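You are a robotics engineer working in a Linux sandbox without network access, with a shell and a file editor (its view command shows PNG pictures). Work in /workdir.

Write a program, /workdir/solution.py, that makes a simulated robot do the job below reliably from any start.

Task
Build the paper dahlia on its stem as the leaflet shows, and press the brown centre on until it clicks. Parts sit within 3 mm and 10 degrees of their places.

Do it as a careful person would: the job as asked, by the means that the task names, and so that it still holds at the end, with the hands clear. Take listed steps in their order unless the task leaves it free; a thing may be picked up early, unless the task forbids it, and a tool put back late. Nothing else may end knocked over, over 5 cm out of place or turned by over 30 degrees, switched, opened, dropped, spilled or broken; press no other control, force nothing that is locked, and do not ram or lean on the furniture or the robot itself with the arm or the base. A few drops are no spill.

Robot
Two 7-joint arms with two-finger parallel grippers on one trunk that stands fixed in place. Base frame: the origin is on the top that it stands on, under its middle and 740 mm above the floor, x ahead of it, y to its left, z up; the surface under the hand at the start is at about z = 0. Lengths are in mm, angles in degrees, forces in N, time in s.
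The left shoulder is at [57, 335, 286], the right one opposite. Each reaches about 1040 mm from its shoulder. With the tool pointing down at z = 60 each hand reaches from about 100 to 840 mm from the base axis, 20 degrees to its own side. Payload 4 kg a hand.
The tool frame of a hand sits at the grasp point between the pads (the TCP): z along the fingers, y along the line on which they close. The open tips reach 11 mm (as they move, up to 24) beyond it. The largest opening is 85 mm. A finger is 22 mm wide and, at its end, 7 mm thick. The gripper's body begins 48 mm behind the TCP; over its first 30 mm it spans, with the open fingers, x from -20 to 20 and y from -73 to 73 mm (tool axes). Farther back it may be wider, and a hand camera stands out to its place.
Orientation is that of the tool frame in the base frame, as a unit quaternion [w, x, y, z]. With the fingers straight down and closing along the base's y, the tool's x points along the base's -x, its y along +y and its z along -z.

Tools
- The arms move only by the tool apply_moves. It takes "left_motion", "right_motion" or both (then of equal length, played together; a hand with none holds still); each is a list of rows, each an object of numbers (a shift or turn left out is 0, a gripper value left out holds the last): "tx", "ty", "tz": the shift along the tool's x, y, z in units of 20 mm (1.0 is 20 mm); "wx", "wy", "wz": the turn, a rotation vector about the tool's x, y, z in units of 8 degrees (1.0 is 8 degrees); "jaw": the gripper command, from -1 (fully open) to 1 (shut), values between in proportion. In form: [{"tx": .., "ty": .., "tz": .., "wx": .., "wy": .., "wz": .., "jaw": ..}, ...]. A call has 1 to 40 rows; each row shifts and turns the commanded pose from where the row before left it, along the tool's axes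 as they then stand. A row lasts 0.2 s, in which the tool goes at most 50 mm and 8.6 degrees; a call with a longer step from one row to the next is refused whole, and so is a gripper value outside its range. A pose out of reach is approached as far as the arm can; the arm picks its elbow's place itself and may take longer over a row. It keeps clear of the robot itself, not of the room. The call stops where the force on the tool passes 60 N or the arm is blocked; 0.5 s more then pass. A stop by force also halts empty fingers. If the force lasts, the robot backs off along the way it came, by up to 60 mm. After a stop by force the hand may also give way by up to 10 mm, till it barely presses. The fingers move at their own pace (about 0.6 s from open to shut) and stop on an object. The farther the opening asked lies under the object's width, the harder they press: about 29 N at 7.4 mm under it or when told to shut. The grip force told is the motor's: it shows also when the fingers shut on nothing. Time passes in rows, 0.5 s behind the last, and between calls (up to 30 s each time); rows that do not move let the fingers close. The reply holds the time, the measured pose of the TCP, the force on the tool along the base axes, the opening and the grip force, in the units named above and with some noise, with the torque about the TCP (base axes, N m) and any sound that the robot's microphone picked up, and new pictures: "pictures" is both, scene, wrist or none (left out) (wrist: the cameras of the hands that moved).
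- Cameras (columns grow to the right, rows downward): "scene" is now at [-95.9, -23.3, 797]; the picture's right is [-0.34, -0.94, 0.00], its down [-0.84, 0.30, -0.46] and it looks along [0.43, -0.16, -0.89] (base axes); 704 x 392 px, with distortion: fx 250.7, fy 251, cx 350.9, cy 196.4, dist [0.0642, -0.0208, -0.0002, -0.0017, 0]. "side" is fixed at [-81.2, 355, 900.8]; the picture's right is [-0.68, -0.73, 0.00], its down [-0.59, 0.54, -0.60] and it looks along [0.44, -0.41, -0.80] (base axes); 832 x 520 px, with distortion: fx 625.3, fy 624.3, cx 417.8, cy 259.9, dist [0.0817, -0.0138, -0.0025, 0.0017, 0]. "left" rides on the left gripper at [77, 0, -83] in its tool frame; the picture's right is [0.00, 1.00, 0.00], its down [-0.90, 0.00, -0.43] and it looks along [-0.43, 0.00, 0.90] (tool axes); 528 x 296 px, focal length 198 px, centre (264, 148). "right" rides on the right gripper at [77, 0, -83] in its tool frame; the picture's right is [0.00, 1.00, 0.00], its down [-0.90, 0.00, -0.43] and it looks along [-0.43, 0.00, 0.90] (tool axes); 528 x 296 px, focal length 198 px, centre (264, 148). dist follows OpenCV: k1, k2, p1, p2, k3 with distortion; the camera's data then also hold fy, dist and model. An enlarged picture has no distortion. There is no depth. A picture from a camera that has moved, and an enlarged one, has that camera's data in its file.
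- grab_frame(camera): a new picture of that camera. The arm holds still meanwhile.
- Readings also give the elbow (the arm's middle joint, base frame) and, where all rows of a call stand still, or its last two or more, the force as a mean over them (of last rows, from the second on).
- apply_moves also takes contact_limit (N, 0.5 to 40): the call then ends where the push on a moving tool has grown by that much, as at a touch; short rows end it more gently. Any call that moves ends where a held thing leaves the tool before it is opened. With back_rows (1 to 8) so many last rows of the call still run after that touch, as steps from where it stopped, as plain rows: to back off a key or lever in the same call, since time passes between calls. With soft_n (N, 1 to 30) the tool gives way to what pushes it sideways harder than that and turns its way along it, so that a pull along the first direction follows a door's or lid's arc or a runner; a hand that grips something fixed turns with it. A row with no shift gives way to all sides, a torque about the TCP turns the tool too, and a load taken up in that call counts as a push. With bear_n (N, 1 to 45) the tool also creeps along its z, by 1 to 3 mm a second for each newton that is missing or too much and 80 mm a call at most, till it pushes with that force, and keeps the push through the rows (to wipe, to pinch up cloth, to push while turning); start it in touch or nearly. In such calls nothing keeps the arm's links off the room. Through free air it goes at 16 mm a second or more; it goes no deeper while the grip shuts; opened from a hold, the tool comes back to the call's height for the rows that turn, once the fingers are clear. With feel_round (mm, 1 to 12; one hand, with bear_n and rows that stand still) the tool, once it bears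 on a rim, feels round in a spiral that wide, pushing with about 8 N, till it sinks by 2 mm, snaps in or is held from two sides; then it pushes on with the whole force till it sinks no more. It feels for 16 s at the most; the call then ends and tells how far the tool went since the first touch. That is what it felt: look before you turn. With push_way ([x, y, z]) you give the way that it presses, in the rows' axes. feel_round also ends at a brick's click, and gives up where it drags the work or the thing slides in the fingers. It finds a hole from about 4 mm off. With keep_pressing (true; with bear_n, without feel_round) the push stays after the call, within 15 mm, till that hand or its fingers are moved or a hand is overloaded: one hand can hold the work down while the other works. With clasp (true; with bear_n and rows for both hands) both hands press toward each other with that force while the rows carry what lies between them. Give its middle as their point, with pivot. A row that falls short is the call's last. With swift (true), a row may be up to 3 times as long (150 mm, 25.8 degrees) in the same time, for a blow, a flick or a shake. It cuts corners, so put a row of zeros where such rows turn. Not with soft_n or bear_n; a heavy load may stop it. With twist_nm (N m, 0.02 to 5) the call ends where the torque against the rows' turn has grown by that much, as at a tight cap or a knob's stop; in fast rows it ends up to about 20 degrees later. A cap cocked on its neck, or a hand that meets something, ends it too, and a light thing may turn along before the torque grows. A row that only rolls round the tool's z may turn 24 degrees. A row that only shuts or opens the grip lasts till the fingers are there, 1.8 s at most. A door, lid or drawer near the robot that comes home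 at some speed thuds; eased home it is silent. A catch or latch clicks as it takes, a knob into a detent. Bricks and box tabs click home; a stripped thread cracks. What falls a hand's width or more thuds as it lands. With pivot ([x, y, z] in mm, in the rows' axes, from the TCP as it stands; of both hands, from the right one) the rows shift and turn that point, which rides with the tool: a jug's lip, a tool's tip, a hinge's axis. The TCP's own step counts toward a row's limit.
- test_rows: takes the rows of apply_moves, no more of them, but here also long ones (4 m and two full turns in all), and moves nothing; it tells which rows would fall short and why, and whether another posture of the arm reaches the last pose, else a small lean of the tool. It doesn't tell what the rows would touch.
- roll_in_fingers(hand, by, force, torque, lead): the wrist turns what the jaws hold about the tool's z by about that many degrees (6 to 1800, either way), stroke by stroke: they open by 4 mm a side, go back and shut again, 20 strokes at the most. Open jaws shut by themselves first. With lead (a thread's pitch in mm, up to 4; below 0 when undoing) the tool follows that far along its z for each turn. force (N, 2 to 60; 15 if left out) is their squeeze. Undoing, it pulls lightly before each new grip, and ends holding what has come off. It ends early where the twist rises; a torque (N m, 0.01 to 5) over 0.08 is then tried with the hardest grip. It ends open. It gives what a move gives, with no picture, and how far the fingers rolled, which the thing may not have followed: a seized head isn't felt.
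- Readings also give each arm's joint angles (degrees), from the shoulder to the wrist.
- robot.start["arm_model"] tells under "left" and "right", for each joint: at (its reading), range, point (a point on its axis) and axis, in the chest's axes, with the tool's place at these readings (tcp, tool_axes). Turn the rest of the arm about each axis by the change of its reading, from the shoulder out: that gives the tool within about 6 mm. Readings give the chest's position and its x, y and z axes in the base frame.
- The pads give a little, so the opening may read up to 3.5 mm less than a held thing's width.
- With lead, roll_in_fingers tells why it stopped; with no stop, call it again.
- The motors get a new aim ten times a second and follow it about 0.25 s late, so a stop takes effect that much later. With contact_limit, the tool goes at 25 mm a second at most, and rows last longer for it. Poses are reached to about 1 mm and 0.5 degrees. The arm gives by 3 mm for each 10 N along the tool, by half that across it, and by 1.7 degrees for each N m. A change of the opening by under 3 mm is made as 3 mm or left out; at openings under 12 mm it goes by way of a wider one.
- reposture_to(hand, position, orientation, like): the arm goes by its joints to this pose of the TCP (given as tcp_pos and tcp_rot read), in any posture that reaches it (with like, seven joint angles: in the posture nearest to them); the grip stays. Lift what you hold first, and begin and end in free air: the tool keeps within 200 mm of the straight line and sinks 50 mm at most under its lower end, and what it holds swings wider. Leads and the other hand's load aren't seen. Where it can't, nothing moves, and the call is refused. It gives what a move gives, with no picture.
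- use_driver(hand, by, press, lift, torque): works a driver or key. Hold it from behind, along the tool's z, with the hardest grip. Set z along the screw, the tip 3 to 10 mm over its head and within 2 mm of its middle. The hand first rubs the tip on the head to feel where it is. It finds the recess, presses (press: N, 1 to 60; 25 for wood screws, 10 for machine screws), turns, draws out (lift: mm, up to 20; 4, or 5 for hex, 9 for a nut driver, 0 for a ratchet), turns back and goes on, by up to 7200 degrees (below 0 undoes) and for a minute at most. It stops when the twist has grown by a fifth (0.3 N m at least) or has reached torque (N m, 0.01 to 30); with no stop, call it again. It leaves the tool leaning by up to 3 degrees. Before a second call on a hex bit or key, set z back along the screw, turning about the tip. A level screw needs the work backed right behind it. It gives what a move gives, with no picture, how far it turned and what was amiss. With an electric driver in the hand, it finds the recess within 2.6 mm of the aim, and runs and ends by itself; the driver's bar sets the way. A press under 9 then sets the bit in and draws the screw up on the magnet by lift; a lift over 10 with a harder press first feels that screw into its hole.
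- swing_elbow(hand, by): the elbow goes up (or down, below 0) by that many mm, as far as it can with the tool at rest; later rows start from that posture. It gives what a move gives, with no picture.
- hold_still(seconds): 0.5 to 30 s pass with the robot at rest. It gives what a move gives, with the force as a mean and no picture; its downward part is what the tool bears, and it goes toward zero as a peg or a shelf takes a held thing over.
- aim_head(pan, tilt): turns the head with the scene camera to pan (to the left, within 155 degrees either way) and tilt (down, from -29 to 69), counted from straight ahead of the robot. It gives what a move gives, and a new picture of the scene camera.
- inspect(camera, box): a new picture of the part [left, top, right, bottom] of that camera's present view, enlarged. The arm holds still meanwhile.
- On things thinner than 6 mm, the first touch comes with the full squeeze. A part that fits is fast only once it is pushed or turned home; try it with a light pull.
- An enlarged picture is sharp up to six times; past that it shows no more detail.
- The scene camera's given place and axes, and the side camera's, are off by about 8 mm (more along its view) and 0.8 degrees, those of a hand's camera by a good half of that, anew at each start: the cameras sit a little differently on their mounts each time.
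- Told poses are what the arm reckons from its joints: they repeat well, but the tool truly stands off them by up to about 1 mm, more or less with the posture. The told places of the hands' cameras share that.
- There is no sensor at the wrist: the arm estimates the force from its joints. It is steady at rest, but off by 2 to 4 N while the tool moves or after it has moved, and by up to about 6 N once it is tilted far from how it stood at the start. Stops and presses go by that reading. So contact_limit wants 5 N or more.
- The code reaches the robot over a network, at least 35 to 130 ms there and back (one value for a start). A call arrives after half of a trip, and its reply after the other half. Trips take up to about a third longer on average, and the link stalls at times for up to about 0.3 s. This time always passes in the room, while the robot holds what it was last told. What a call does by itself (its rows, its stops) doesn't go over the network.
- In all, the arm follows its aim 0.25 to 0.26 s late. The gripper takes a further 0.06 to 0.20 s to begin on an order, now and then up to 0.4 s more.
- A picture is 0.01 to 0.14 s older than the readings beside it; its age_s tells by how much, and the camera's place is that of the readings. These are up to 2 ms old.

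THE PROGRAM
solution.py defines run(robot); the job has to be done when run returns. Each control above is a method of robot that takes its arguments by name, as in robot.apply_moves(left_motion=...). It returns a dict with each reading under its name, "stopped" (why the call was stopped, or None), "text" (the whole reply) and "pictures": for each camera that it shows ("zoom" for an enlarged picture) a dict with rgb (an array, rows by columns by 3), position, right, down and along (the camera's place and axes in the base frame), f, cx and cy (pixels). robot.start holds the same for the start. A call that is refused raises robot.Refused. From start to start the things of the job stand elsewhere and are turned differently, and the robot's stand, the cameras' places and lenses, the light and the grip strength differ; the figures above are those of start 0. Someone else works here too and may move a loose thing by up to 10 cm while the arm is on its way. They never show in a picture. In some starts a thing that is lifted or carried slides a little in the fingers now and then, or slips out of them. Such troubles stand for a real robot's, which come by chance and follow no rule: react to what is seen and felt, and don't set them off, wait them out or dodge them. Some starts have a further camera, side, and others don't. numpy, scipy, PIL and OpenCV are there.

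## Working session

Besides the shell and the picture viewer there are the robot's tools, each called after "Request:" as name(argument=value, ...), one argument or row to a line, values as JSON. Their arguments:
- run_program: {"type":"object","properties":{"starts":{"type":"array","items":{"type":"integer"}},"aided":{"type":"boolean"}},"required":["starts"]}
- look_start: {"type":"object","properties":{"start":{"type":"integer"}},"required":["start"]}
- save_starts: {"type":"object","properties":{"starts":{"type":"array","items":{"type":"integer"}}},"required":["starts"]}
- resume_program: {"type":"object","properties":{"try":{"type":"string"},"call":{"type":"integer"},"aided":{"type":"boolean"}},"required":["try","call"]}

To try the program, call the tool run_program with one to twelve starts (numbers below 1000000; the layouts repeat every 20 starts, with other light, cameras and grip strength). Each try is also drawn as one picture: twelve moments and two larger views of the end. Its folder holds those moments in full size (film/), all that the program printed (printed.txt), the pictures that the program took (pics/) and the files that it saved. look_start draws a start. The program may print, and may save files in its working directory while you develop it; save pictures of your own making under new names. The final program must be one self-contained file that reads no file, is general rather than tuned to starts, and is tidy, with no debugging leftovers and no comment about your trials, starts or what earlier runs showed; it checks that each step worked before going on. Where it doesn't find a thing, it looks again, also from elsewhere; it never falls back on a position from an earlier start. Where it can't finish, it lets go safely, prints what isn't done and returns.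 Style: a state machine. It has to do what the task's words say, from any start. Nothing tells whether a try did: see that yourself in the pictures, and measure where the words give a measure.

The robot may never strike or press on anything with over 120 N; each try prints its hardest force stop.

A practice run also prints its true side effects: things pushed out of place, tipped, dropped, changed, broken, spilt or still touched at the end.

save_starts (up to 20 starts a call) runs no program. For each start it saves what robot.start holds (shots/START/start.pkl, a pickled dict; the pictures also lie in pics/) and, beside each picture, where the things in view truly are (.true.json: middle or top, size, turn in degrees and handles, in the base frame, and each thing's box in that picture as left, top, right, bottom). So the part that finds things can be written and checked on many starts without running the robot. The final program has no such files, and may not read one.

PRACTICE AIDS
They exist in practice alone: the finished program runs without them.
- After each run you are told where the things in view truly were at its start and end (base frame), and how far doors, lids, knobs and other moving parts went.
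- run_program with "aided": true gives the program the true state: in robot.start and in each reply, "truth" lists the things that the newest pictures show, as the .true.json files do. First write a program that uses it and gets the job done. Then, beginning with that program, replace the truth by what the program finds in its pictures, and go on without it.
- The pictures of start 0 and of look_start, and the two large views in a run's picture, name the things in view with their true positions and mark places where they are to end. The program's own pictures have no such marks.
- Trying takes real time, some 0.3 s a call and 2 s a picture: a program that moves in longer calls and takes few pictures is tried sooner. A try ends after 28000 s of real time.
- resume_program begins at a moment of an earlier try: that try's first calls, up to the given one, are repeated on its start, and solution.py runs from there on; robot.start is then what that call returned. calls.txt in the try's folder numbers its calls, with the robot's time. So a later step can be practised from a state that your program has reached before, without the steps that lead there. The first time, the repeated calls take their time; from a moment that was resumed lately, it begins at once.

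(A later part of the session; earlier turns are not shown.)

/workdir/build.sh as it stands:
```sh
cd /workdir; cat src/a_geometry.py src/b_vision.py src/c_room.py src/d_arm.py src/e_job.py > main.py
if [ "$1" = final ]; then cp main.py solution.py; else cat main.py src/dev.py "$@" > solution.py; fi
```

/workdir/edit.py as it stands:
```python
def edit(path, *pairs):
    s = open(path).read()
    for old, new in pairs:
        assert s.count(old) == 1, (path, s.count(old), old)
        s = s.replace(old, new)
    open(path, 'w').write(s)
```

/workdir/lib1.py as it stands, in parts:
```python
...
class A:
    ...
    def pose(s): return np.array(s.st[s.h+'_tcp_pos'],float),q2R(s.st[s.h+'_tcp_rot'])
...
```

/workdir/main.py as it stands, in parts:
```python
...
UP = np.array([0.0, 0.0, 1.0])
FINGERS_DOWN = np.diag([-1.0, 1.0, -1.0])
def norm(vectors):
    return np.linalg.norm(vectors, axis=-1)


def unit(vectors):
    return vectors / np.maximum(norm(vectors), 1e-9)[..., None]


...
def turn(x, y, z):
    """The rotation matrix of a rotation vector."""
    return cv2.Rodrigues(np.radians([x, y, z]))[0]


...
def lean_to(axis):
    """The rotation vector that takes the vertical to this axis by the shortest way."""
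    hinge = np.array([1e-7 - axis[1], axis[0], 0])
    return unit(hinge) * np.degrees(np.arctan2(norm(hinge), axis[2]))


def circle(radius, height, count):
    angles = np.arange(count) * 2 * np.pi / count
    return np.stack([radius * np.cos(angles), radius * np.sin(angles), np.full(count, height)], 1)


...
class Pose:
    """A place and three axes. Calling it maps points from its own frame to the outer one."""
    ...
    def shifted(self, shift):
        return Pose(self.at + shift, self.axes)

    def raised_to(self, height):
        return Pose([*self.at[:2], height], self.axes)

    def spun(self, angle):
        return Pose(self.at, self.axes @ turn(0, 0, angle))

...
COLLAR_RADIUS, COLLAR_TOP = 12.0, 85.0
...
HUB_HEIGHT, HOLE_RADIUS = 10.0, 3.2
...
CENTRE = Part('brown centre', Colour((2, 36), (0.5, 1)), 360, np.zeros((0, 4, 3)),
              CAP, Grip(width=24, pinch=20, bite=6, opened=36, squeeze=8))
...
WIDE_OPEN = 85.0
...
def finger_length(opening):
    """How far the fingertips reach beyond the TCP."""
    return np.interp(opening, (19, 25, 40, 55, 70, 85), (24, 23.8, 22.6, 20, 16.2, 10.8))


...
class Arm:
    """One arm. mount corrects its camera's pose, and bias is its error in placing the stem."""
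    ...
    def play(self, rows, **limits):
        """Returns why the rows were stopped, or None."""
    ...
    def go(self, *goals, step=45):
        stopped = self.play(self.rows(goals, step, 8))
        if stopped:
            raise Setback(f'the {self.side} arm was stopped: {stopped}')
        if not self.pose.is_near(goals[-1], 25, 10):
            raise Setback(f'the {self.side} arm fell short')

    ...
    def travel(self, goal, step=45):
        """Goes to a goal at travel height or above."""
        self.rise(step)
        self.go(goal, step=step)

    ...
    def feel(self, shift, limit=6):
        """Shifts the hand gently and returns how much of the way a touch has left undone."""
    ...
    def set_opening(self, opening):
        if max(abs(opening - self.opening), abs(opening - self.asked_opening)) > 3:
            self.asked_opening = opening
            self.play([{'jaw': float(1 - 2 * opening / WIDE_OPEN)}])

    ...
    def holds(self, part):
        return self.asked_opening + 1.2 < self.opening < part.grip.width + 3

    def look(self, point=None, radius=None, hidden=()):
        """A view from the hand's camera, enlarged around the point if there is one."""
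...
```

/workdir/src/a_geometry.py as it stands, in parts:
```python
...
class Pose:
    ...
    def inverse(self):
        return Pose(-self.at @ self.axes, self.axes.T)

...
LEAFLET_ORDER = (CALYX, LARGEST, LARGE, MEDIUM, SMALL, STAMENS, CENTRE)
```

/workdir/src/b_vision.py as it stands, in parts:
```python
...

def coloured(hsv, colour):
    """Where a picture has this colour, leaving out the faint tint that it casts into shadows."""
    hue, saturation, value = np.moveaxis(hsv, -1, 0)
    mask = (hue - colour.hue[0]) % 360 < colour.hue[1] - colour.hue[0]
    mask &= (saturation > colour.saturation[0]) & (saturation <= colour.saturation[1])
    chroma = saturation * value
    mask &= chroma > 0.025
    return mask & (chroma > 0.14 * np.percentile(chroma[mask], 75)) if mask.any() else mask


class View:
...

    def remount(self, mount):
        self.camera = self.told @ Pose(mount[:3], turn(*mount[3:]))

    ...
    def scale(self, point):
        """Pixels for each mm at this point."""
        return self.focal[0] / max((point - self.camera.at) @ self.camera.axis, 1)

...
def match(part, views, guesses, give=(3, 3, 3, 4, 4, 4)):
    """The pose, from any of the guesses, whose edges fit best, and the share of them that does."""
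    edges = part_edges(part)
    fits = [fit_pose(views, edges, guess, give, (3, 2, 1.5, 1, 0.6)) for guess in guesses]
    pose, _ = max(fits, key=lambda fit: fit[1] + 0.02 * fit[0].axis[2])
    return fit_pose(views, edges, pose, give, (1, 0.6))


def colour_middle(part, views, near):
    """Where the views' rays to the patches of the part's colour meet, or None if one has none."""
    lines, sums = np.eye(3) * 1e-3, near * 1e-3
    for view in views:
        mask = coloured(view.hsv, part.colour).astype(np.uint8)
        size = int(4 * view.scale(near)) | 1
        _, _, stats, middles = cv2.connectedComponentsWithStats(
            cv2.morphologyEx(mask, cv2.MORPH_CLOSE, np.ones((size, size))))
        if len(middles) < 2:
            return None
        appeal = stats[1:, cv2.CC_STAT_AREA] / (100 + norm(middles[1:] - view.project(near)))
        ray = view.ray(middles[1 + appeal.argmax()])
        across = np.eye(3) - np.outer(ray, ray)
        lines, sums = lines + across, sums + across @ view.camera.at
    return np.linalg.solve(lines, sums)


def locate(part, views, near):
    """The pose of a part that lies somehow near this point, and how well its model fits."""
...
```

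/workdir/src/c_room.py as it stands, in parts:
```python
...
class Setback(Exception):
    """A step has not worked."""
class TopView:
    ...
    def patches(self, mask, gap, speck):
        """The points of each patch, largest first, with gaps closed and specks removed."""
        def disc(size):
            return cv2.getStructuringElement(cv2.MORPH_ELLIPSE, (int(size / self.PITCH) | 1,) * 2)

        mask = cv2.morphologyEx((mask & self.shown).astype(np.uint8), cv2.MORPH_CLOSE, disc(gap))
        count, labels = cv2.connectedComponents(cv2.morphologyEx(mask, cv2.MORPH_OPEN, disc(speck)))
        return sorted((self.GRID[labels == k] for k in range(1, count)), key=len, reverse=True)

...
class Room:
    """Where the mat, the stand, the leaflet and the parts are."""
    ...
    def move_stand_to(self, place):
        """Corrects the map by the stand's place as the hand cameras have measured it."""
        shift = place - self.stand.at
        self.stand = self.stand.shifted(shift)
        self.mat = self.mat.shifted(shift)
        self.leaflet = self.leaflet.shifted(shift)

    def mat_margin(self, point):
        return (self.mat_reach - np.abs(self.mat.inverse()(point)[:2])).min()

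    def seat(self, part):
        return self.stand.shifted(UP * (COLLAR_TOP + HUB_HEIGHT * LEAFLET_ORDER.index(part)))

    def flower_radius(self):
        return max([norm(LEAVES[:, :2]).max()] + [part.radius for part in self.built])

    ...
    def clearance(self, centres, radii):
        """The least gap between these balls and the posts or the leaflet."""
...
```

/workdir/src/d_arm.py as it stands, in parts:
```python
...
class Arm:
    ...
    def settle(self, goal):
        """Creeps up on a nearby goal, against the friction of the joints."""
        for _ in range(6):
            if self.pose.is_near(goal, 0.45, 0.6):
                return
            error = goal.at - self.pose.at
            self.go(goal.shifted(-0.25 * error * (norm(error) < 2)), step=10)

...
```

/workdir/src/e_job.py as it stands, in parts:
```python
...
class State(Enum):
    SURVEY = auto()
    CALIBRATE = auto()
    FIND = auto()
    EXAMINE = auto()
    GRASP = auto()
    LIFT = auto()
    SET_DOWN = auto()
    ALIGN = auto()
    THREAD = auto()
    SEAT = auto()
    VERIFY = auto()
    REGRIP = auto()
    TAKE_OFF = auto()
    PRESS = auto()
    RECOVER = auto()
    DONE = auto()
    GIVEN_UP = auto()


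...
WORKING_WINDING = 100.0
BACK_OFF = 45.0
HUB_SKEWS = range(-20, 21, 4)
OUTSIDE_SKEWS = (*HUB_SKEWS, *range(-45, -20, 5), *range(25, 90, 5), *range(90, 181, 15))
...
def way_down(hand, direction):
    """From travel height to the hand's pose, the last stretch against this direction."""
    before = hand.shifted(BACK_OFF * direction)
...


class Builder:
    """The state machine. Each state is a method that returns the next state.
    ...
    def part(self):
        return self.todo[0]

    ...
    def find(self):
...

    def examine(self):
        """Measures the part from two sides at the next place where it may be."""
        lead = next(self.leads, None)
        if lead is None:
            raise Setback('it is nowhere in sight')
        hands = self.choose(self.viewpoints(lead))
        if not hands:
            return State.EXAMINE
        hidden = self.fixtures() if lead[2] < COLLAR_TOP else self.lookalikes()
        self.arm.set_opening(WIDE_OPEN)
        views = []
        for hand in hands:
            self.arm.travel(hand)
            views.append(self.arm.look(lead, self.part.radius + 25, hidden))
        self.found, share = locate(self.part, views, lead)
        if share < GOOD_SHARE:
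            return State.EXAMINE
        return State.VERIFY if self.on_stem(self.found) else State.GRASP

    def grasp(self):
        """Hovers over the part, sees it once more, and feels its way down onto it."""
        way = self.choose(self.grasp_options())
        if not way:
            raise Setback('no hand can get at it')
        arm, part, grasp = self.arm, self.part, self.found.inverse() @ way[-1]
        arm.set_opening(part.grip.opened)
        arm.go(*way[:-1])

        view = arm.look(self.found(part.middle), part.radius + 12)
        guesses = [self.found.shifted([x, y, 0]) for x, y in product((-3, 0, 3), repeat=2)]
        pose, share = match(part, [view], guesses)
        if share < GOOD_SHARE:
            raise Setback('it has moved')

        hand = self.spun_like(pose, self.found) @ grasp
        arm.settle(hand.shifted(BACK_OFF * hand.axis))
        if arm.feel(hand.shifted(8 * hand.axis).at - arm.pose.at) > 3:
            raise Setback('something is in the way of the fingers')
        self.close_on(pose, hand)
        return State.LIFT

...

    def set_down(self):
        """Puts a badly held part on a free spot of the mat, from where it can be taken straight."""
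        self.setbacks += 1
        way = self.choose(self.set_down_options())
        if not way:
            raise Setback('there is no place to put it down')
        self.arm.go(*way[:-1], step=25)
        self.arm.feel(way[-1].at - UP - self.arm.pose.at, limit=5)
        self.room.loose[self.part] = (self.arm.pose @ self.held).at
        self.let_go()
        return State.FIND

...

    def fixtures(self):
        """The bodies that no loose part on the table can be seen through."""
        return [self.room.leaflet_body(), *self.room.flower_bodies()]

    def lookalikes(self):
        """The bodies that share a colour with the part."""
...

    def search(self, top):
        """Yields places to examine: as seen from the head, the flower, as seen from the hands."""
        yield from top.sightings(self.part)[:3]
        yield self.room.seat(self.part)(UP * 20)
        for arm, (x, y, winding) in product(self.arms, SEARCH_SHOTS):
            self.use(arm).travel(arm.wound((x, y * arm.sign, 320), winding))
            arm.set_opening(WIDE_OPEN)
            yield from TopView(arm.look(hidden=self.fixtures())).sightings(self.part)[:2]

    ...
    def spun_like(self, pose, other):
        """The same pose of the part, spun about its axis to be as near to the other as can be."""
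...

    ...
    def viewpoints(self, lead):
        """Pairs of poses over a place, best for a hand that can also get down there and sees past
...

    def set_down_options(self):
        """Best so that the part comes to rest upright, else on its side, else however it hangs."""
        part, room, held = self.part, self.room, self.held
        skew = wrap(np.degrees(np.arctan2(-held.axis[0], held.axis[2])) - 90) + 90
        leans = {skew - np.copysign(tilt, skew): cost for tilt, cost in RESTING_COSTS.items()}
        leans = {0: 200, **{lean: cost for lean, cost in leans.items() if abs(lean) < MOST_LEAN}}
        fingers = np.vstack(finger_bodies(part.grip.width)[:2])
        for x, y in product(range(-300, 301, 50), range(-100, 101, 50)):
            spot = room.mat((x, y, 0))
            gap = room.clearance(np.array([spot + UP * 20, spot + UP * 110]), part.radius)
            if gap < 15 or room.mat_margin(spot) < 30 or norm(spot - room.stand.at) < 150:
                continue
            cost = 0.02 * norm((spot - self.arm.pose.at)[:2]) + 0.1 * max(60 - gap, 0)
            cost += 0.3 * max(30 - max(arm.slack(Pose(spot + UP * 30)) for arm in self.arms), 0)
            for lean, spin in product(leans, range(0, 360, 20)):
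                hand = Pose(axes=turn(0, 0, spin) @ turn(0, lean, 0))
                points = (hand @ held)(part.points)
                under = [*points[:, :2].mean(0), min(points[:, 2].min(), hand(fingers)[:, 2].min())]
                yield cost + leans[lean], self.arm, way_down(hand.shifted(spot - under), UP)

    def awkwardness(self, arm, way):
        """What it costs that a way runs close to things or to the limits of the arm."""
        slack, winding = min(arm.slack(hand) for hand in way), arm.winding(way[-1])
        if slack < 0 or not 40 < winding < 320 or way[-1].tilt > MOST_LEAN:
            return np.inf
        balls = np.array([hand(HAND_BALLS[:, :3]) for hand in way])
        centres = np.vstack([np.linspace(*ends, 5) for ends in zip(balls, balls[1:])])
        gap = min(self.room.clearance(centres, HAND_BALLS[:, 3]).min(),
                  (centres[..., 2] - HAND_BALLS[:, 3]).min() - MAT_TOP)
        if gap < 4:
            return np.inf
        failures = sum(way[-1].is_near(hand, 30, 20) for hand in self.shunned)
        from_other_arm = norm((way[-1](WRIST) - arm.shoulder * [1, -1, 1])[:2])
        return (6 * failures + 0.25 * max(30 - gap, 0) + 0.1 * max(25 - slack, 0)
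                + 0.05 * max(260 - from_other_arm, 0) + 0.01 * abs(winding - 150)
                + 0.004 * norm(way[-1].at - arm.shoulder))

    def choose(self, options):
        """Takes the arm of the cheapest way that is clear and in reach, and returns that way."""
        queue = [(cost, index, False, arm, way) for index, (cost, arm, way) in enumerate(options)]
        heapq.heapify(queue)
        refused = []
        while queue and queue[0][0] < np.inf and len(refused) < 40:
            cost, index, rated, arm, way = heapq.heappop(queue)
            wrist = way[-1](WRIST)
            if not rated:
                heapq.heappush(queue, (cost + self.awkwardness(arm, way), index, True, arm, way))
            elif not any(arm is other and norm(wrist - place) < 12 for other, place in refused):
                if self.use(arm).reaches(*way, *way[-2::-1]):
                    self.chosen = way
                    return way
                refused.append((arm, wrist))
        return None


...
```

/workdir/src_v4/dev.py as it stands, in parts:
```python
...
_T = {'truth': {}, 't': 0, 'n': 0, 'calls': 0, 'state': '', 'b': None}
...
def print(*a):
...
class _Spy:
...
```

```bash
cd /workdir && python3 - <<'E'
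from edit import edit
edit('src/b_vision.py',
("""    def remount(self, mount):
""",'''    def keep_dark(self, colour, size):
        """Greys out all but the dark patches of this colour that are at least so many pixels wide."""
        mask, value = coloured(self.hsv, colour), self.hsv[..., 2]
        if mask.any():
            dark = (mask & (value < 0.66 * np.percentile(value[mask], 90))).astype(np.uint8)
            self.hsv[..., 1] *= cv2.morphologyEx(dark, cv2.MORPH_OPEN, disc(size))

    def remount(self, mount):
'''),
("""def coloured(hsv, colour):
""","""def disc(size):
    return cv2.getStructuringElement(cv2.MORPH_ELLIPSE, (int(size) | 1,) * 2)


def coloured(hsv, colour):
"""))
edit('src/c_room.py',
("""        def disc(size):
            return cv2.getStructuringElement(cv2.MORPH_ELLIPSE, (int(size / self.PITCH) | 1,) * 2)

        mask = cv2.morphologyEx((mask & self.shown).astype(np.uint8), cv2.MORPH_CLOSE, disc(gap))
        count, labels = cv2.connectedComponents(cv2.morphologyEx(mask, cv2.MORPH_OPEN, disc(speck)))
""","""        mask = (mask & self.shown).astype(np.uint8)
        mask = cv2.morphologyEx(mask, cv2.MORPH_CLOSE, disc(gap / self.PITCH))
        mask = cv2.morphologyEx(mask, cv2.MORPH_OPEN, disc(speck / self.PITCH))
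        count, labels = cv2.connectedComponents(mask)
"""))
edit('src/e_job.py',
("""    SET_DOWN = auto()
""","""    DRAG = auto()
    SET_DOWN = auto()
"""),
("""        hands = self.choose(self.viewpoints(lead))
        if not hands:
            return State.EXAMINE
        hidden = self.fixtures() if lead[2] < COLLAR_TOP else self.lookalikes()
        self.arm.set_opening(WIDE_OPEN)
        views = []
        for hand in hands:
            self.arm.travel(hand)
            views.append(self.arm.look(lead, self.part.radius + 25, hidden))
        self.found, share = locate(self.part, views, lead)
""","""        views = self.look_twice(lead, self.part.radius + 25)
        self.found, share = locate(self.part, views, lead)
"""),
("""        if not way:
            raise Setback('no hand can get at it')
        arm, part, grasp""","""        if not way:
            return State.DRAG
        arm, part, grasp"""),
("""    def set_down(self):
""",'''    def drag(self):
        """Draws a part that cannot be grasped into the open, with the shut fingertips."""
        self.setbacks += 1
        if self.found.tilt > 120:
            raise Setback('it lies upside down')
        way = self.choose(self.drag_options())
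        if not way:
            raise Setback('no hand can get at it')
        arm, (*approach, start, end) = self.arm, way
        arm.set_opening(0)
        arm.go(*approach)
        arm.feel(start.at - arm.pose.at, limit=5)
        arm.feel(end.at - start.at, limit=8)
        arm.go(arm.pose.shifted(BACK_OFF * arm.pose.axis), step=8)
        return State.FIND

    def set_down(self):
'''),
("""    def fixtures(self):
""",'''    def look_twice(self, lead, radius):
        """Views of a place from two sides, or none if no hand gets there."""
        hands, views = self.choose(self.viewpoints(lead)), []
        on_flower = lead[2] > COLLAR_TOP
        for hand in hands:
            self.arm.set_opening(WIDE_OPEN)
            self.arm.travel(hand)
            view = self.arm.look(lead, radius, self.lookalikes() if on_flower else self.fixtures())
            if on_flower and self.part is CENTRE:
                view.keep_dark(CENTRE.colour, 10 * view.scale(lead))
            views.append(view)
        return views

    def fixtures(self):
'''),
("""        yield self.room.seat(self.part)(UP * 20)
""","""        flower = self.room.seat(self.part)(UP * 10)
        views = self.look_twice(flower, self.room.flower_radius() + 25)
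        middle = colour_middle(self.part, views, flower)
        yield flower if middle is None or norm(middle - flower) > 120 else middle
"""),
("""    def set_down_options(self):
""",'''    def drag_options(self):
        """The fingertips go down behind the part's core and draw it to where there is most room."""
        core = self.found(UP * HUB_HEIGHT / 2)
        outward = unit((core - self.room.stand.at) * [1, 1, 0])
        for pull in circle(1, 0, 12):
            cost = self.crowding(core + DRAG_LENGTH * pull) + self.crowding(core + 30 * pull)
            tips = core - (self.part.grip.width / 2 + 12) * pull
            for arm, slope, spin in product(self.arms, (0, 0.25, 0.5), range(0, 360, 30)):
                tips_up = Pose(tips, turn(*lean_to(UP + slope * outward))).spun(spin)
                hand = tips_up @ Pose(UP * finger_length(0))
                way = *way_down(hand, hand.axis), hand.shifted(DRAG_LENGTH * pull)
                yield cost + 5 * slope, arm, way

    def set_down_options(self):
'''),
("""            gap = room.clearance(np.array([spot + UP * 20, spot + UP * 110]), part.radius)
            if gap < 15 or room.mat_margin(spot) < 30 or norm(spot - room.stand.at) < 150:
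                continue
            cost = 0.02 * norm((spot - self.arm.pose.at)[:2]) + 0.1 * max(60 - gap, 0)
            cost += 0.3 * max(30 - max(arm.slack(Pose(spot + UP * 30)) for arm in self.arms), 0)
""","""            if room.space(spot) < part.radius + 15 or room.mat_margin(spot) < 30:
                continue
            cost = self.crowding(spot) + 0.02 * norm((spot - self.arm.pose.at)[:2])
"""),
("""    def awkwardness(self, arm, way):
""",'''    def crowding(self, spot):
        """What it costs that a spot on the table is near things, the mat's edge or a shoulder."""
        room, radius = self.room, self.part.radius
        slack = max(arm.slack(Pose(spot).raised_to(40)) for arm in self.arms)
        return (0.1 * max(radius + 60 - room.space(spot), 0) + 0.3 * max(30 - slack, 0)
                + 0.1 * max(radius - room.mat_margin(spot), 0)
                + 0.3 * max(150 - norm((spot - room.stand.at)[:2]), 0))

    def awkwardness(self, arm, way):
'''),
("""                refused.append((arm, wrist))
        return None
""","""                refused.append((arm, wrist))
        return []
"""),
("""BACK_OFF = 45.0
""","""BACK_OFF, DRAG_LENGTH = 45.0, 80.0
"""))
s=open('src/c_room.py').read()
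s+='''
    def space(self, spot):
        """The radius that is free around a spot on the table."""
        return self.clearance(np.array([(*spot[:2], height) for height in (30, 120)]), 0)
'''
open('src/c_room.py','w').write(s)
edit('src/b_vision.py',
("""    return np.linalg.solve(lines, sums)
""","""    return np.linalg.solve(lines, sums) if views else None
"""))
E
cat > exp/drop2.py <<'E'

import random as _rnd
_D = {'done': {}, 'rng': None}
_travel = Arm.travel
def _dtravel(self, goal, step=45):
    b = _T['b']
    if _D['rng'] is None: _D['rng'] = _rnd.Random(float(self.robot.start['left_tcp_pos'][0]) + float(self.robot.start['pictures']['scene']['rgb'].sum()) + SEED)
    rng = _D['rng']
    if b and b.held is not None and _T['state'] == 'align' and self.holds(b.part):
        n = _D['done'][b.part.name] = _D['done'].get(b.part.name, 0) + 1
        far = norm((goal.at - self.pose.at)[:2])
        if n <= NDROP.get(b.part.name.split()[0], 0) and far > 60 and rng.random() < PDROP:
            r = min(far, rng.uniform(8, (b.room.flower_radius() + b.part.radius) * RMAX))
            rows = self.rows([goal], 3, 8); k = max(1, int(len(rows) * (1 - r / far)))
            here = self.pose
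            for row in rows[:k]:
                v = list(row.values()); here = here @ Pose(FINGERS_DOWN @ v[:3] * 20, turn(*FINGERS_DOWN @ v[3:] * 8))
            self.go(here, step=30); w = self.asked_opening
            self.play([{'jaw': float(1 - 2 * (b.part.grip.width + 4) / 85)}]); self.robot.hold_still(seconds=0.5)
            self.play([{'jaw': float(1 - 2 * w / 85)}])
            print('DROP %s at %s r=%.0f' % (b.part.name, self.pose.at - b.room.stand.at, r))
            b.setbacks -= 1
            raise Setback('dropped')
    return _travel(self, goal, step)
Arm.travel = _dtravel
E
cat > exp/p.py <<'E'
SEED, PDROP, RMAX = 2, 0.7, 0.95
NDROP = dict(calyx=1, largest=1, large=1, medium=1, small=1, stamen=1, brown=2)
E
sh build.sh exp/p.py exp/drop2.py; awk 'length>100{print FILENAME":"FNR": "$0}' main.py; python3 -c "import solution"; rm -f log.txt
cat > drops.sh <<'E'
for d in "$@"; do echo "== $d"; awk '/^DROP/{if(n)print ""; printf "%s  => ", $0; n=1; next} n==1&&/TRUE/{sub(/.*TRUE/,""); print; n=0} /^\[(drag|set_down|regrip|take_off)\]/{printf "%s", $1} /^[a-zA-Z]/&&!/dropped$/{print "    " substr($0,1,90)}' $d/log.txt | uniq -c | sed 's/^ *1 //' ; done
E
```

```text
main.py:277:         """Greys out all but the dark patches of this colour that are at least so many pixels wide."""
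```

Request:
run_program(
  starts=[121,122,123,126,127,130,132,134,135,136],
  aided=true,
)

```text
start 121: the program ran to its end; ended at 748 s after 568 calls; force stops 0; side effects: none; picture: runs/022_start121/film.png
truly, at the start (base frame, mm): calyx middle [242.0, -314.0, 14.0], turned -177.0 degrees; largest petal ring middle [415.0, 102.0, 16.0], turned -90.0 degrees; large petal ring middle [443.0, -264.0, 20.0], turned 95.0 degrees; medium petal ring middle [319.0, 256.0, 24.0], turned -96.0 degrees; small petal ring middle [200.0, 78.0, 22.0], turned -44.0 degrees; stamen ring middle [234.0, -426.0, 21.0], turned -118.0 degrees; flower centre middle [491.0, 215.0, 23.0], turned 5.0 degrees; dahlia leaflet middle [644.0, -98.0, 133.0], turned -91.0 degrees; dahlia stem stand middle [315.0, -75.0, 86.0], turned -90.0 degrees; dahlia project board middle [360.0, -75.0, 5.0], turned -90.0 degrees
truly, at the end (base frame, mm): calyx middle [315.0, -75.0, 99.0], turned 151.0 degrees; largest petal ring middle [312.0, -77.0, 110.0], turned -142.0 degrees; large petal ring middle [313.0, -77.0, 125.0], turned -141.0 degrees; medium petal ring middle [315.0, -75.0, 139.0], turned -150.0 degrees; small petal ring middle [213.0, 11.0, 24.0], turned 91.0 degrees; stamen ring middle [234.0, -426.0, 21.0], turned -118.0 degrees; flower centre middle [491.0, 215.0, 23.0], turned 5.0 degrees
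DROP calyx at [-30.6 -98.4 220.4] r=100
calyx, align: dropped
DROP large petal ring at [  5.2 -10.5 220.7] r=10
large petal ring, align: dropped
DROP medium petal ring at [ -0.3  48.7 221.4] r=47
medium petal ring, align: dropped
DROP small petal ring at [-44.8  54.2 221. ] r=69
small petal ring, align: dropped
small petal ring, drag: it lies upside down
small petal ring, drag: it lies upside down
small petal ring, drag: it lies upside down
small petal ring, drag: it lies upside down
small petal ring, drag: it lies upside down
small petal ring, drag: it lies upside down
small petal ring, drag: it lies upside down
small petal ring, drag: it lies upside down
small petal ring, drag: it lies upside down
Not done: small petal ring, stamen ring, brown centre

start 122: the program ran to its end; ended at 533 s after 397 calls; force stops 0; side effects: none; picture: runs/022_start122/film.png
truly, at the start (base frame, mm): calyx middle [197.0, -232.0, 14.0], turned 94.0 degrees; largest petal ring middle [365.0, 202.0, 16.0], turned -90.0 degrees; large petal ring middle [372.0, -187.0, 20.0], turned -90.0 degrees; medium petal ring middle [200.0, 331.0, 24.0], turned 16.0 degrees; small petal ring middle [220.0, 175.0, 25.0], turned -90.0 degrees; stamen ring middle [200.0, -340.0, 21.0], turned -95.0 degrees; flower centre middle [447.0, 329.0, 23.0], turned -56.0 degrees; dahlia leaflet middle [584.0, 60.0, 133.0], turned -90.0 degrees; dahlia stem stand middle [265.0, 25.0, 86.0], turned -90.0 degrees; dahlia project board middle [310.0, 25.0, 5.0], turned -90.0 degrees
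truly, at the end (base frame, mm): calyx middle [264.0, 24.0, 99.0], turned 31.0 degrees; largest petal ring middle [262.0, 23.0, 110.0], turned -140.0 degrees; large petal ring middle [265.0, 22.0, 125.0], turned -88.0 degrees; medium petal ring middle [244.0, 149.0, 35.0], turned 12.0 degrees; small petal ring middle [221.0, 177.0, 26.0], turned -79.0 degrees; stamen ring middle [200.0, -340.0, 21.0], turned -95.0 degrees; flower centre middle [447.0, 329.0, 23.0], turned -56.0 degrees
DROP large petal ring at [  62.3 -121.9  220.5] r=135
large petal ring, align: dropped
DROP medium petal ring at [-15.5  71.6 221.1] r=70
medium petal ring, align: dropped
medium petal ring, drag: it lies upside down
medium petal ring, drag: it lies upside down
medium petal ring, drag: it lies upside down
medium petal ring, drag: it lies upside down
medium petal ring, drag: it lies upside down
medium petal ring, drag: it lies upside down
medium petal ring, drag: it lies upside down
medium petal ring, drag: it lies upside down
medium petal ring, drag: it lies upside down
Not done: medium petal ring, small petal ring, stamen ring, brown centre

start 123: the program ran to its end; ended at 866 s after 677 calls; force stops 0; side effects: none; picture: runs/022_start123/film.png
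truly, at the start (base frame, mm): calyx middle [199.0, -260.0, 11.0], turned -53.0 degrees; largest petal ring middle [415.0, 102.0, 16.0], turned -90.0 degrees; large petal ring middle [404.0, -276.0, 20.0], turned 10.0 degrees; medium petal ring middle [214.0, 255.0, 24.0], turned 51.0 degrees; small petal ring middle [270.0, 75.0, 25.0], turned -90.0 degrees; stamen ring middle [230.0, -429.0, 21.0], turned -70.0 degrees; flower centre middle [501.0, 234.0, 23.0], turned 116.0 degrees; dahlia leaflet middle [638.0, -61.0, 133.0], turned -91.0 degrees; dahlia stem stand middle [315.0, -75.0, 86.0], turned -90.0 degrees; dahlia project board middle [360.0, -75.0, 5.0], turned -90.0 degrees
truly, at the end (base frame, mm): calyx middle [315.0, -74.0, 99.0], turned 158.0 degrees; largest petal ring middle [315.0, -77.0, 110.0], turned -90.0 degrees; large petal ring middle [314.0, -72.0, 125.0], turned 117.0 degrees; medium petal ring middle [315.0, -74.0, 139.0], turned 89.0 degrees; small petal ring middle [315.0, -74.0, 150.0], turned -91.0 degrees; stamen ring middle [315.0, -75.0, 156.0], turned -18.0 degrees; flower centre middle [315.0, -75.0, 168.0], turned 25.0 degrees
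DROP calyx at [-20.  -27.6 221.1] r=33
calyx, align: dropped
DROP largest petal ring at [ 53.7  97.2 221.4] r=110
largest petal ring, align: dropped
DROP medium petal ring at [ -5.2  16.9 221.1] r=16
medium petal ring, align: dropped
DROP small petal ring at [-34.  107.7 220.9] r=111
small petal ring, align: dropped
DROP stamen ring at [-14.3 -57.8 221.2] r=58
stamen ring, align: dropped
The dahlia is built and its centre has clicked on.

start 126: the program ran to its end; ended at 751 s after 535 calls; force stops 0; side effects: none; picture: runs/022_start126/film.png
truly, at the start (base frame, mm): calyx middle [265.0, -187.0, 14.0], turned -172.0 degrees; largest petal ring middle [415.0, 152.0, 16.0], turned -90.0 degrees; large petal ring middle [455.0, -208.0, 20.0], turned -91.0 degrees; medium petal ring middle [246.0, 319.0, 24.0], turned -18.0 degrees; small petal ring middle [233.0, 115.0, 25.0], turned -34.0 degrees; stamen ring middle [240.0, -317.0, 21.0], turned -132.0 degrees; flower centre middle [477.0, 304.0, 23.0], turned -37.0 degrees; dahlia leaflet middle [641.0, -57.0, 133.0], turned -89.0 degrees; dahlia stem stand middle [315.0, -25.0, 86.0], turned -90.0 degrees; dahlia project board middle [360.0, -25.0, 5.0], turned -90.0 degrees
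truly, at the end (base frame, mm): calyx middle [314.0, -25.0, 99.0], turned 152.0 degrees; largest petal ring middle [312.0, -27.0, 110.0], turned -142.0 degrees; large petal ring middle [317.0, -24.0, 125.0], turned 11.0 degrees; medium petal ring middle [315.0, -25.0, 139.0], turned 27.0 degrees; small petal ring middle [208.0, 109.0, 23.0], turned 96.0 degrees; stamen ring middle [240.0, -317.0, 21.0], turned -132.0 degrees; flower centre middle [477.0, 304.0, 23.0], turned -37.0 degrees
DROP calyx at [ -33.1 -104.1  220.5] r=106
calyx, align: dropped
DROP largest petal ring at [ 51.9  93.6 220.5] r=105
largest petal ring, align: dropped
DROP large petal ring at [ 32.5 -42.4 221.4] r=51
large petal ring, align: dropped
DROP small petal ring at [-30.   49.5 221. ] r=54
small petal ring, align: dropped
small petal ring, drag: it lies upside down
small petal ring, drag: it lies upside down
small petal ring, drag: it lies upside down
small petal ring, drag: it lies upside down
small petal ring, drag: it lies upside down
small petal ring, drag: it lies upside down
small petal ring, drag: it lies upside down
small petal ring, drag: it lies upside down
small petal ring, drag: it lies upside down
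Not done: small petal ring, stamen ring, brown centre

start 127: the program ran to its end; ended at 305 s after 224 calls; force stops 0; side effects: none; picture: runs/022_start127/film.png
truly, at the start (base frame, mm): calyx middle [275.0, -206.0, 14.0], turned -164.0 degrees; largest petal ring middle [415.0, 152.0, 16.0], turned -90.0 degrees; large petal ring middle [422.0, -237.0, 20.0], turned -90.0 degrees; medium petal ring middle [241.0, 344.0, 24.0], turned 127.0 degrees; small petal ring middle [229.0, 179.0, 25.0], turned 144.0 degrees; stamen ring middle [225.0, -371.0, 21.0], turned -105.0 degrees; flower centre middle [449.0, 274.0, 23.0], turned -54.0 degrees; dahlia stem stand middle [315.0, -25.0, 86.0], turned -90.0 degrees; dahlia leaflet middle [629.0, -10.0, 133.0], turned -91.0 degrees; dahlia project board middle [360.0, -25.0, 5.0], turned -90.0 degrees
truly, at the end (base frame, mm): calyx middle [196.0, -122.0, 7.0], turned 51.0 degrees; largest petal ring middle [415.0, 152.0, 16.0], turned -90.0 degrees; large petal ring middle [422.0, -237.0, 20.0], turned -90.0 degrees; medium petal ring middle [241.0, 344.0, 24.0], turned 127.0 degrees; small petal ring middle [229.0, 179.0, 25.0], turned 144.0 degrees; stamen ring middle [225.0, -371.0, 21.0], turned -105.0 degrees; flower centre middle [449.0, 274.0, 23.0], turned -54.0 degrees
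calyx, grasp: the fingers have not closed on it
DROP calyx at [ -4.3 -41.1 221.1] r=36
calyx, align: dropped
calyx, drag: it lies upside down
calyx, drag: it lies upside down
calyx, drag: it lies upside down
calyx, drag: it lies upside down
calyx, drag: it lies upside down
calyx, drag: it lies upside down
calyx, drag: it lies upside down
calyx, drag: it lies upside down
Not done: calyx, largest petal ring, large petal ring, medium petal ring, small petal ring, stamen ring, brown centre

start 130: the program ran to its end; ended at 437 s after 315 calls; force stops 0; side effects: none; picture: runs/022_start130/film.png
truly, at the start (base frame, mm): calyx middle [192.0, -276.0, 14.0], turned -7.0 degrees; largest petal ring middle [365.0, 52.0, 16.0], turned -90.0 degrees; large petal ring middle [372.0, -337.0, 20.0], turned -90.0 degrees; medium petal ring middle [251.0, 230.0, 24.0], turned 2.0 degrees; small petal ring middle [220.0, 25.0, 25.0], turned -90.0 degrees; stamen ring middle [252.0, -436.0, 21.0], turned 94.0 degrees; flower centre middle [356.0, 242.0, 23.0], turned -4.0 degrees; dahlia leaflet middle [584.0, -143.0, 133.0], turned -88.0 degrees; dahlia stem stand middle [265.0, -125.0, 86.0], turned -90.0 degrees; dahlia project board middle [310.0, -125.0, 5.0], turned -90.0 degrees
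truly, at the end (base frame, mm): calyx middle [265.0, -125.0, 99.0], turned -91.0 degrees; largest petal ring middle [263.0, -127.0, 111.0], turned -143.0 degrees; large petal ring middle [341.0, -285.0, 20.0], turned 90.0 degrees; medium petal ring middle [251.0, 230.0, 24.0], turned 2.0 degrees; small petal ring middle [220.0, 25.0, 25.0], turned -90.0 degrees; stamen ring middle [252.0, -436.0, 21.0], turned 94.0 degrees; flower centre middle [356.0, 242.0, 23.0], turned -4.0 degrees
large petal ring, grasp: it has moved
DROP large petal ring at [ 21.7 -67.  220.9] r=71
large petal ring, align: dropped
large petal ring, drag: it lies upside down
large petal ring, drag: it lies upside down
large petal ring, drag: it lies upside down
large petal ring, drag: it lies upside down
large petal ring, drag: it lies upside down
large petal ring, drag: it lies upside down
large petal ring, drag: it lies upside down
large petal ring, drag: it lies upside down
Not done: large petal ring, medium petal ring, small petal ring, stamen ring, brown centre

start 132: the program ran to its end; ended at 626 s after 464 calls; force stops 0; side effects: none; picture: runs/022_start132/film.png
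truly, at the start (base frame, mm): calyx middle [254.0, -299.0, 14.0], turned 116.0 degrees; largest petal ring middle [415.0, 52.0, 16.0], turned -90.0 degrees; large petal ring middle [433.0, -321.0, 20.0], turned 151.0 degrees; medium petal ring middle [243.0, 204.0, 24.0], turned 54.0 degrees; small petal ring middle [211.0, 16.0, 25.0], turned 102.0 degrees; stamen ring middle [215.0, -434.0, 21.0], turned 159.0 degrees; flower centre middle [464.0, 241.0, 23.0], turned -15.0 degrees; dahlia leaflet middle [639.0, -149.0, 133.0], turned -90.0 degrees; dahlia stem stand middle [315.0, -125.0, 86.0], turned -90.0 degrees; dahlia project board middle [360.0, -125.0, 5.0], turned -90.0 degrees
truly, at the end (base frame, mm): calyx middle [315.0, -125.0, 99.0], turned 92.0 degrees; largest petal ring middle [318.0, -124.0, 110.0], turned 13.0 degrees; large petal ring middle [313.0, -127.0, 125.0], turned -140.0 degrees; medium petal ring middle [290.0, -7.0, 27.0], turned -78.0 degrees; small petal ring middle [215.0, 13.0, 29.0], turned 109.0 degrees; stamen ring middle [215.0, -434.0, 21.0], turned 159.0 degrees; flower centre middle [464.0, 241.0, 23.0], turned -15.0 degrees
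DROP calyx at [-20.6 -59.3 220.9] r=62
calyx, align: dropped
calyx, lift: the left arm fell short
DROP largest petal ring at [ 58.6 102.6 221. ] r=119
largest petal ring, align: dropped
DROP medium petal ring at [-17.2  71.8 220.6] r=69
medium petal ring, align: dropped
medium petal ring, drag: it lies upside down
medium petal ring, drag: it lies upside down
medium petal ring, drag: it lies upside down
medium petal ring, drag: it lies upside down
medium petal ring, drag: it lies upside down
medium petal ring, drag: it lies upside down
medium petal ring, drag: it lies upside down
medium petal ring, drag: it lies upside down
medium petal ring, drag: it lies upside down
Not done: medium petal ring, small petal ring, stamen ring, brown centre

start 134: the program ran to its end; ended at 1092 s after 825 calls; force stops 0; side effects: none; picture: runs/022_start134/film.png
truly, at the start (base frame, mm): calyx middle [250.0, -138.0, 14.0], turned 36.0 degrees; largest petal ring middle [415.0, 202.0, 16.0], turned -90.0 degrees; large petal ring middle [422.0, -187.0, 20.0], turned -90.0 degrees; medium petal ring middle [231.0, 337.0, 24.0], turned 71.0 degrees; small petal ring middle [230.0, 174.0, 25.0], turned 1.0 degrees; stamen ring middle [262.0, -282.0, 21.0], turned -88.0 degrees; flower centre middle [454.0, 323.0, 23.0], turned 21.0 degrees; dahlia leaflet middle [636.0, -34.0, 133.0], turned -91.0 degrees; dahlia stem stand middle [315.0, 25.0, 86.0], turned -90.0 degrees; dahlia project board middle [360.0, 25.0, 5.0], turned -90.0 degrees
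truly, at the end (base frame, mm): calyx middle [314.0, 25.0, 99.0], turned 91.0 degrees; largest petal ring middle [312.0, 25.0, 110.0], turned 169.0 degrees; large petal ring middle [314.0, 22.0, 125.0], turned -88.0 degrees; medium petal ring middle [314.0, 25.0, 139.0], turned -88.0 degrees; small petal ring middle [314.0, 25.0, 150.0], turned 30.0 degrees; stamen ring middle [314.0, 25.0, 156.0], turned -124.0 degrees; flower centre middle [74.0, 192.0, 12.0], turned 0.0 degrees; dahlia stem stand middle [315.0, 25.0, 86.0], turned -90.0 degrees; dahlia project board middle [360.0, 25.0, 5.0], turned -90.0 degrees
DROP large petal ring at [  61.1 -123.5  221.2] r=137
large petal ring, align: dropped
DROP medium petal ring at [-27.3 103.4 221. ] r=105
medium petal ring, align: dropped
DROP small petal ring at [-52.7  86.7 221. ] r=100
small petal ring, align: dropped
small petal ring, lift: it is not in the fingers as it should be
small petal ring, align: it is not in the fingers as it should be
small petal ring, align: it is not in the fingers as it should be
small petal ring, align: it is not in the fingers as it should be
DROP stamen ring at [ -7.5 -36.8 220.7] r=38
stamen ring, align: dropped
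DROP brown centre at [ 32.9  74.6 222.1] r=79
brown centre, align: dropped
brown centre, drag: the left arm fell short
brown centre, find: the left arm fell short
brown centre, find: the left arm fell short
brown centre, find: the left arm fell short
brown centre, find: the left arm fell short
brown centre, find: the left arm fell short
brown centre, find: the left arm fell short
brown centre, find: the left arm fell short
brown centre, find: the left arm fell short
brown centre, find: the left arm fell short
brown centre, find: the left arm fell short
brown centre, find: the left arm fell short
brown centre, find: the left arm fell short
brown centre, find: the left arm fell short
brown centre, find: the left arm fell short
brown centre, find: the left arm fell short
While withdrawing: the left arm fell short
Not done: brown centre

start 135: the program ran to its end; ended at 1608 s after 1207 calls; force stops 0; side effects: none; picture: runs/022_start135/film.png
truly, at the start (base frame, mm): calyx middle [208.0, -195.0, 14.0], turned 84.0 degrees; largest petal ring middle [415.0, 152.0, 16.0], turned -90.0 degrees; large petal ring middle [436.0, -244.0, 20.0], turned -172.0 degrees; medium petal ring middle [224.0, 261.0, 24.0], turned 104.0 degrees; small petal ring middle [270.0, 125.0, 25.0], turned -90.0 degrees; stamen ring middle [238.0, -383.0, 21.0], turned -33.0 degrees; flower centre middle [372.0, 332.0, 23.0], turned -26.0 degrees; dahlia leaflet middle [638.0, -47.0, 133.0], turned -90.0 degrees; dahlia stem stand middle [315.0, -25.0, 86.0], turned -90.0 degrees; dahlia project board middle [360.0, -25.0, 5.0], turned -90.0 degrees
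truly, at the end (base frame, mm): calyx middle [315.0, -25.0, 99.0], turned 35.0 degrees; largest petal ring middle [315.0, -28.0, 110.0], turned -90.0 degrees; large petal ring middle [317.0, -26.0, 125.0], turned -34.0 degrees; medium petal ring middle [315.0, -25.0, 139.0], turned 95.0 degrees; small petal ring middle [315.0, -25.0, 150.0], turned 95.0 degrees; stamen ring middle [315.0, -25.0, 156.0], turned -158.0 degrees; flower centre middle [315.0, -25.0, 168.0], turned -165.0 degrees
DROP calyx at [-56.6 -83.1 220.5] r=95
calyx, align: dropped
DROP largest petal ring at [ 54.7 100.1 221.3] r=113
largest petal ring, align: dropped
large petal ring, lift: the right arm was stopped: stopped in row 5 (right hand): the held thing left the tool; the commanded pose is now the measured one
DROP large petal ring at [ 39.  -61.2 220.3] r=70
large petal ring, align: dropped
DROP medium petal ring at [-12.9  39.5 220.3] r=41
medium petal ring, align: dropped
DROP small petal ring at [-30.4 103.7 221.6] r=107
small petal ring, align: dropped
small petal ring, lift: the left arm was stopped: stopped in row 5 (left hand): the held thing left the tool; the commanded pose is now the measured one
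stamen ring, lift: the right arm was stopped: stopped in row 1 (right hand): the held thing left the tool; the commanded pose is now the measured one
DROP stamen ring at [-18.3 -82.8 220.4] r=85
stamen ring, align: dropped
DROP brown centre at [ 12.3  83.2 222.7] r=82
brown centre, align: dropped
brown centre, align: the left arm fell short
brown centre, align: the left arm fell short
brown centre, align: the left arm fell short
brown centre, align: the left arm fell short
brown centre, align: the left arm fell short
brown centre, align: the left arm fell short
The dahlia is built and its centre has clicked on.

start 136: the program ran to its end; ended at 404 s after 289 calls; force stops 0; side effects: none; picture: runs/022_start136/film.png
truly, at the start (base frame, mm): calyx middle [225.0, 15.0, 14.0], turned -5.0 degrees; largest petal ring middle [415.0, 52.0, 16.0], turned -90.0 degrees; large petal ring middle [422.0, -337.0, 20.0], turned -90.0 degrees; medium petal ring middle [294.0, 262.0, 19.0], turned 176.0 degrees; small petal ring middle [425.0, 233.0, 25.0], turned -95.0 degrees; stamen ring middle [282.0, -478.0, 21.0], turned 75.0 degrees; flower centre middle [264.0, 107.0, 23.0], turned 156.0 degrees; dahlia leaflet middle [628.0, -109.0, 133.0], turned -92.0 degrees; dahlia stem stand middle [315.0, -125.0, 86.0], turned -90.0 degrees; dahlia project board middle [360.0, -125.0, 5.0], turned -90.0 degrees
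truly, at the end (base frame, mm): calyx middle [315.0, -125.0, 99.0], turned -35.0 degrees; largest petal ring middle [425.0, 13.0, 16.0], turned 50.0 degrees; large petal ring middle [422.0, -337.0, 20.0], turned -90.0 degrees; medium petal ring middle [294.0, 262.0, 19.0], turned 176.0 degrees; small petal ring middle [425.0, 233.0, 25.0], turned -95.0 degrees; stamen ring middle [282.0, -478.0, 21.0], turned 75.0 degrees; flower centre middle [264.0, 107.0, 23.0], turned 156.0 degrees
DROP calyx at [-59.4  92.4 220.8] r=110
calyx, align: dropped
DROP largest petal ring at [ 25.9  45.9 220. ] r=52
largest petal ring, align: dropped
largest petal ring, drag: it lies upside down
largest petal ring, drag: it lies upside down
largest petal ring, drag: it lies upside down
largest petal ring, drag: it lies upside down
largest petal ring, drag: it lies upside down
largest petal ring, drag: it lies upside down
largest petal ring, drag: it lies upside down
largest petal ring, drag: it lies upside down
largest petal ring, drag: it lies upside down
Not done: largest petal ring, large petal ring, medium petal ring, small petal ring, stamen ring, brown centre
```

```bash
cd /workdir && cat > exp/resume.py <<'E'

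import re as _re
def _nums(s): return [float(x) for x in _re.findall(r'-?\d+\.?\d*', s)]
def resumed(robot, folder, name):
    lines = open('/workdir/runs/%s/log.txt' % folder).read().split('\n')
    b = Builder(_Spy(robot)); _T['b'] = b
    n = _nums(next(l for l in lines if l.startswith('   mat at')))
    room = b.room = Room.__new__(Room)
    room.mat, room.mat_reach = Pose(n[0:3]).spun(n[5]), np.array(n[6:8])
    room.stand = Pose(n[8:11], room.mat.axes); room.leaflet, room.leaflet_reach = Pose(n[11:14]).spun(n[16]), n[17]
    ms = [_nums(l) for l in lines if l.startswith('   mount')][-2:]
    middle = np.mean([m[6:9] for m in ms], 0)
    for arm, m in zip(b.arms, ms): arm.mount = np.array(m[:6]); arm.bias = np.array(m[6:9]) - middle
    b.scene_shift = middle - room.stand.at; room.move_stand_to(middle); b.calibrated = True
    k = [p.name.split()[0] for p in LEAFLET_ORDER].index(name)
    room.built, b.todo, room.loose = list(LEAFLET_ORDER[:k]), list(LEAFLET_ORDER[k:]), {}
    return b
E
cat > exp/lip.py <<'E'

def run(robot):
    b = resumed(robot, FOLDER, NAME); part = b.part
    for skew in SKEWS:
        b.find()
        while b.examine() is State.EXAMINE: pass
        _T['state'] = 'lip'
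        def options():
            flip = b.found @ Pose(axes=turn(180, 0, 0))
            for spin, sign, arm in product(range(0, 360, 30), (1, -1), b.arms):
                s = np.radians(skew)
                corner = Pose(axes=turn(0, 0, spin + SPIN0) @ turn(0, sign * skew, 0)) @ Pose((-sign * 11 * (skew > 0), 0, finger_length(20)))
                hand = (flip @ corner).shifted(-DEPTH * flip.axis)
                yield 0, arm, way_down(hand, flip.axis)
        way = b.choose(options())
        if not way: continue
        arm = b.arm; grasp = b.found.inverse() @ way[-1]
        arm.set_opening(25); arm.go(*way[:-1])
        view = arm.look(b.found(part.middle), part.radius + 12)
        pose, share = match(part, [view], [b.found.shifted([x, y, 0]) for x, y in product((-3, 0, 3), repeat=2)])
        hand = b.spun_like(pose, b.found) @ grasp; up = -pose.axis
        arm.settle(hand.shifted(10 * up)); left = arm.feel(-12 * up, limit=5)
        arm.play([{'tz': 0.0}] * 3, bear_n=3, push_way=[float(x) for x in FINGERS_DOWN @ (-up @ arm.pose.axes)])
        print('   tips over lip', (pose.inverse() @ arm.pose)((0, 0, -24)), arm.pose.at - hand.at)
        arm.set_opening(12)
        print('SKEW', skew, 'width', arm.opening, arm.grip_force)
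        z0 = arm.pose
        arm.go(arm.pose.shifted(UP * 30), step=5)
        view = arm.look(pose(part.middle) + 30 * UP, part.radius + 15)
        p2, share = match(part, [view], [pose, pose.shifted(30 * UP)])
        print('LIFTED', 'width', arm.opening, p2.at - pose.at)
        arm.feel(z0.at - arm.pose.at, limit=5); arm.set_opening(26); arm.go(arm.pose.shifted(BACK_OFF * UP), step=8)
E
echo "FOLDER, NAME, SKEWS, DEPTH, SPIN0 = '022_start130', 'large', (0, 30, 45), 1.5, 0" > exp/p.py
sh build.sh exp/p.py exp/resume.py exp/lip.py; for s in 121 122 126 127 130 132 136; do echo $s $(grep -m1 -B1 "upside" runs/022_start$s/log.txt | head -1) $(grep -m1 -B4 "upside" runs/022_start$s/log.txt | grep TRUE | cut -c1-150); done
```

```text
121 [drag] small petal ring #487 t=614.8 right d049 0.94 at[210.6 11.6 39.6] lean[ 0.4 167.8] yaw 28.7 TRUE c[213.0, 11.0, 24.0] yaw 91.0 tilt 168 z[0.0, 49.0]
122 [drag] medium petal ring #316 t=392.4 right d031 0.89 at[246.2 146.6 49.8] lean[-140.7 -91.2] yaw -125.6 TRUE c[244.0, 149.0, 35.0] yaw 12.0 tilt 167 z[5.0, 65.0]
126 [drag] small petal ring #454 t=605.7 right d048 0.94 at[204.5 110.3 38.2] lean[ 19.5 168.8] yaw 10.5 TRUE c[208.0, 109.0, 23.0] yaw 96.0 tilt 170 z[-2.0, 47.0]
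127 [drag] calyx #153 t=186.7 left d006 1.00 at[ 193.3 -121.9 12.1] lean[ 4.2 172.7] yaw -174.0 TRUE c[196.0, -122.0, 7.0] yaw 51.0 tilt 173 z[-7.0, 22.0]
130 [drag] large petal ring #244 t=311.4 right d021 1.00 at[ 341.4 -288. 30.7] lean[-135.5 118.3] yaw -69.0 TRUE c[341.0, -285.0, 20.0] yaw 90.0 tilt 180 z[9.0, 31.0]
132 [drag] medium petal ring #379 t=488.5 right d032 0.98 at[291.4 -5.1 42.8] lean[ -53.1 -167.8] yaw -137.4 TRUE c[290.0, -7.0, 27.0] yaw -78.0 tilt 176 z[7.0, 47.0]
136 [drag] largest petal ring #207 t=263.3 right d014 0.98 at[424.5 10.9 21.2] lean[-69.1 166. ] yaw 124.2 TRUE c[425.0, 13.0, 16.0] yaw 50.0 tilt 180 z[9.0, 22.0]
```

Request:
resume_program(
  try="022_start130",
  call=244,
  aided=true,
)

```text
start 130: the program crashed; ended at 427 s after 83 calls; force stops 0; side effects: none; picture: runs/023_start130/film.png
truly, at the start (base frame, mm): calyx middle [192.0, -276.0, 14.0], turned -7.0 degrees; largest petal ring middle [365.0, 52.0, 16.0], turned -90.0 degrees; large petal ring middle [372.0, -337.0, 20.0], turned -90.0 degrees; medium petal ring middle [251.0, 230.0, 24.0], turned 2.0 degrees; small petal ring middle [220.0, 25.0, 25.0], turned -90.0 degrees; stamen ring middle [252.0, -436.0, 21.0], turned 94.0 degrees; flower centre middle [356.0, 242.0, 23.0], turned -4.0 degrees; dahlia leaflet middle [584.0, -143.0, 133.0], turned -88.0 degrees; dahlia stem stand middle [265.0, -125.0, 86.0], turned -90.0 degrees; dahlia project board middle [310.0, -125.0, 5.0], turned -90.0 degrees
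truly, at the end (base frame, mm): calyx middle [265.0, -125.0, 99.0], turned -91.0 degrees; largest petal ring middle [263.0, -127.0, 111.0], turned -143.0 degrees; large petal ring middle [344.0, -285.0, 20.0], turned 90.0 degrees; medium petal ring middle [251.0, 230.0, 24.0], turned 2.0 degrees; small petal ring middle [220.0, 25.0, 25.0], turned -90.0 degrees; stamen ring middle [252.0, -436.0, 21.0], turned 93.0 degrees; flower centre middle [356.0, 242.0, 23.0], turned -4.0 degrees; dahlia project board middle [310.0, -125.0, 5.0], turned -90.0 degrees; dahlia stem stand middle [265.0, -125.0, 86.0], turned -90.0 degrees; dahlia leaflet middle [584.0, -143.0, 133.0], turned -88.0 degrees
SKEW 0 width 11.5 0.1
LIFTED width 11.5 [ 0.  -0.4  0.4]
SKEW 30 width 10.8 0.2
LIFTED width 10.8 [ 1.3 -0.6  0.4]
SKEW 45 width 17.7 15.5
Traceback (most recent call last):
  File "solution.py", line 1623, in run
    arm.go(arm.pose.shifted(UP * 30), step=5)
    ~~~~~~^^^^^^^^^^^^^^^^^^^^^^^^^^^^^^^^^^^
  File "solution.py", line 841, in go
    raise Setback(f'the {self.side} arm was stopped: {stopped}')
<run_path>.Setback: the right arm was stopped: stopped in row 2 (right hand): the held thing left the tool; the commanded pose is now the measured one
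```

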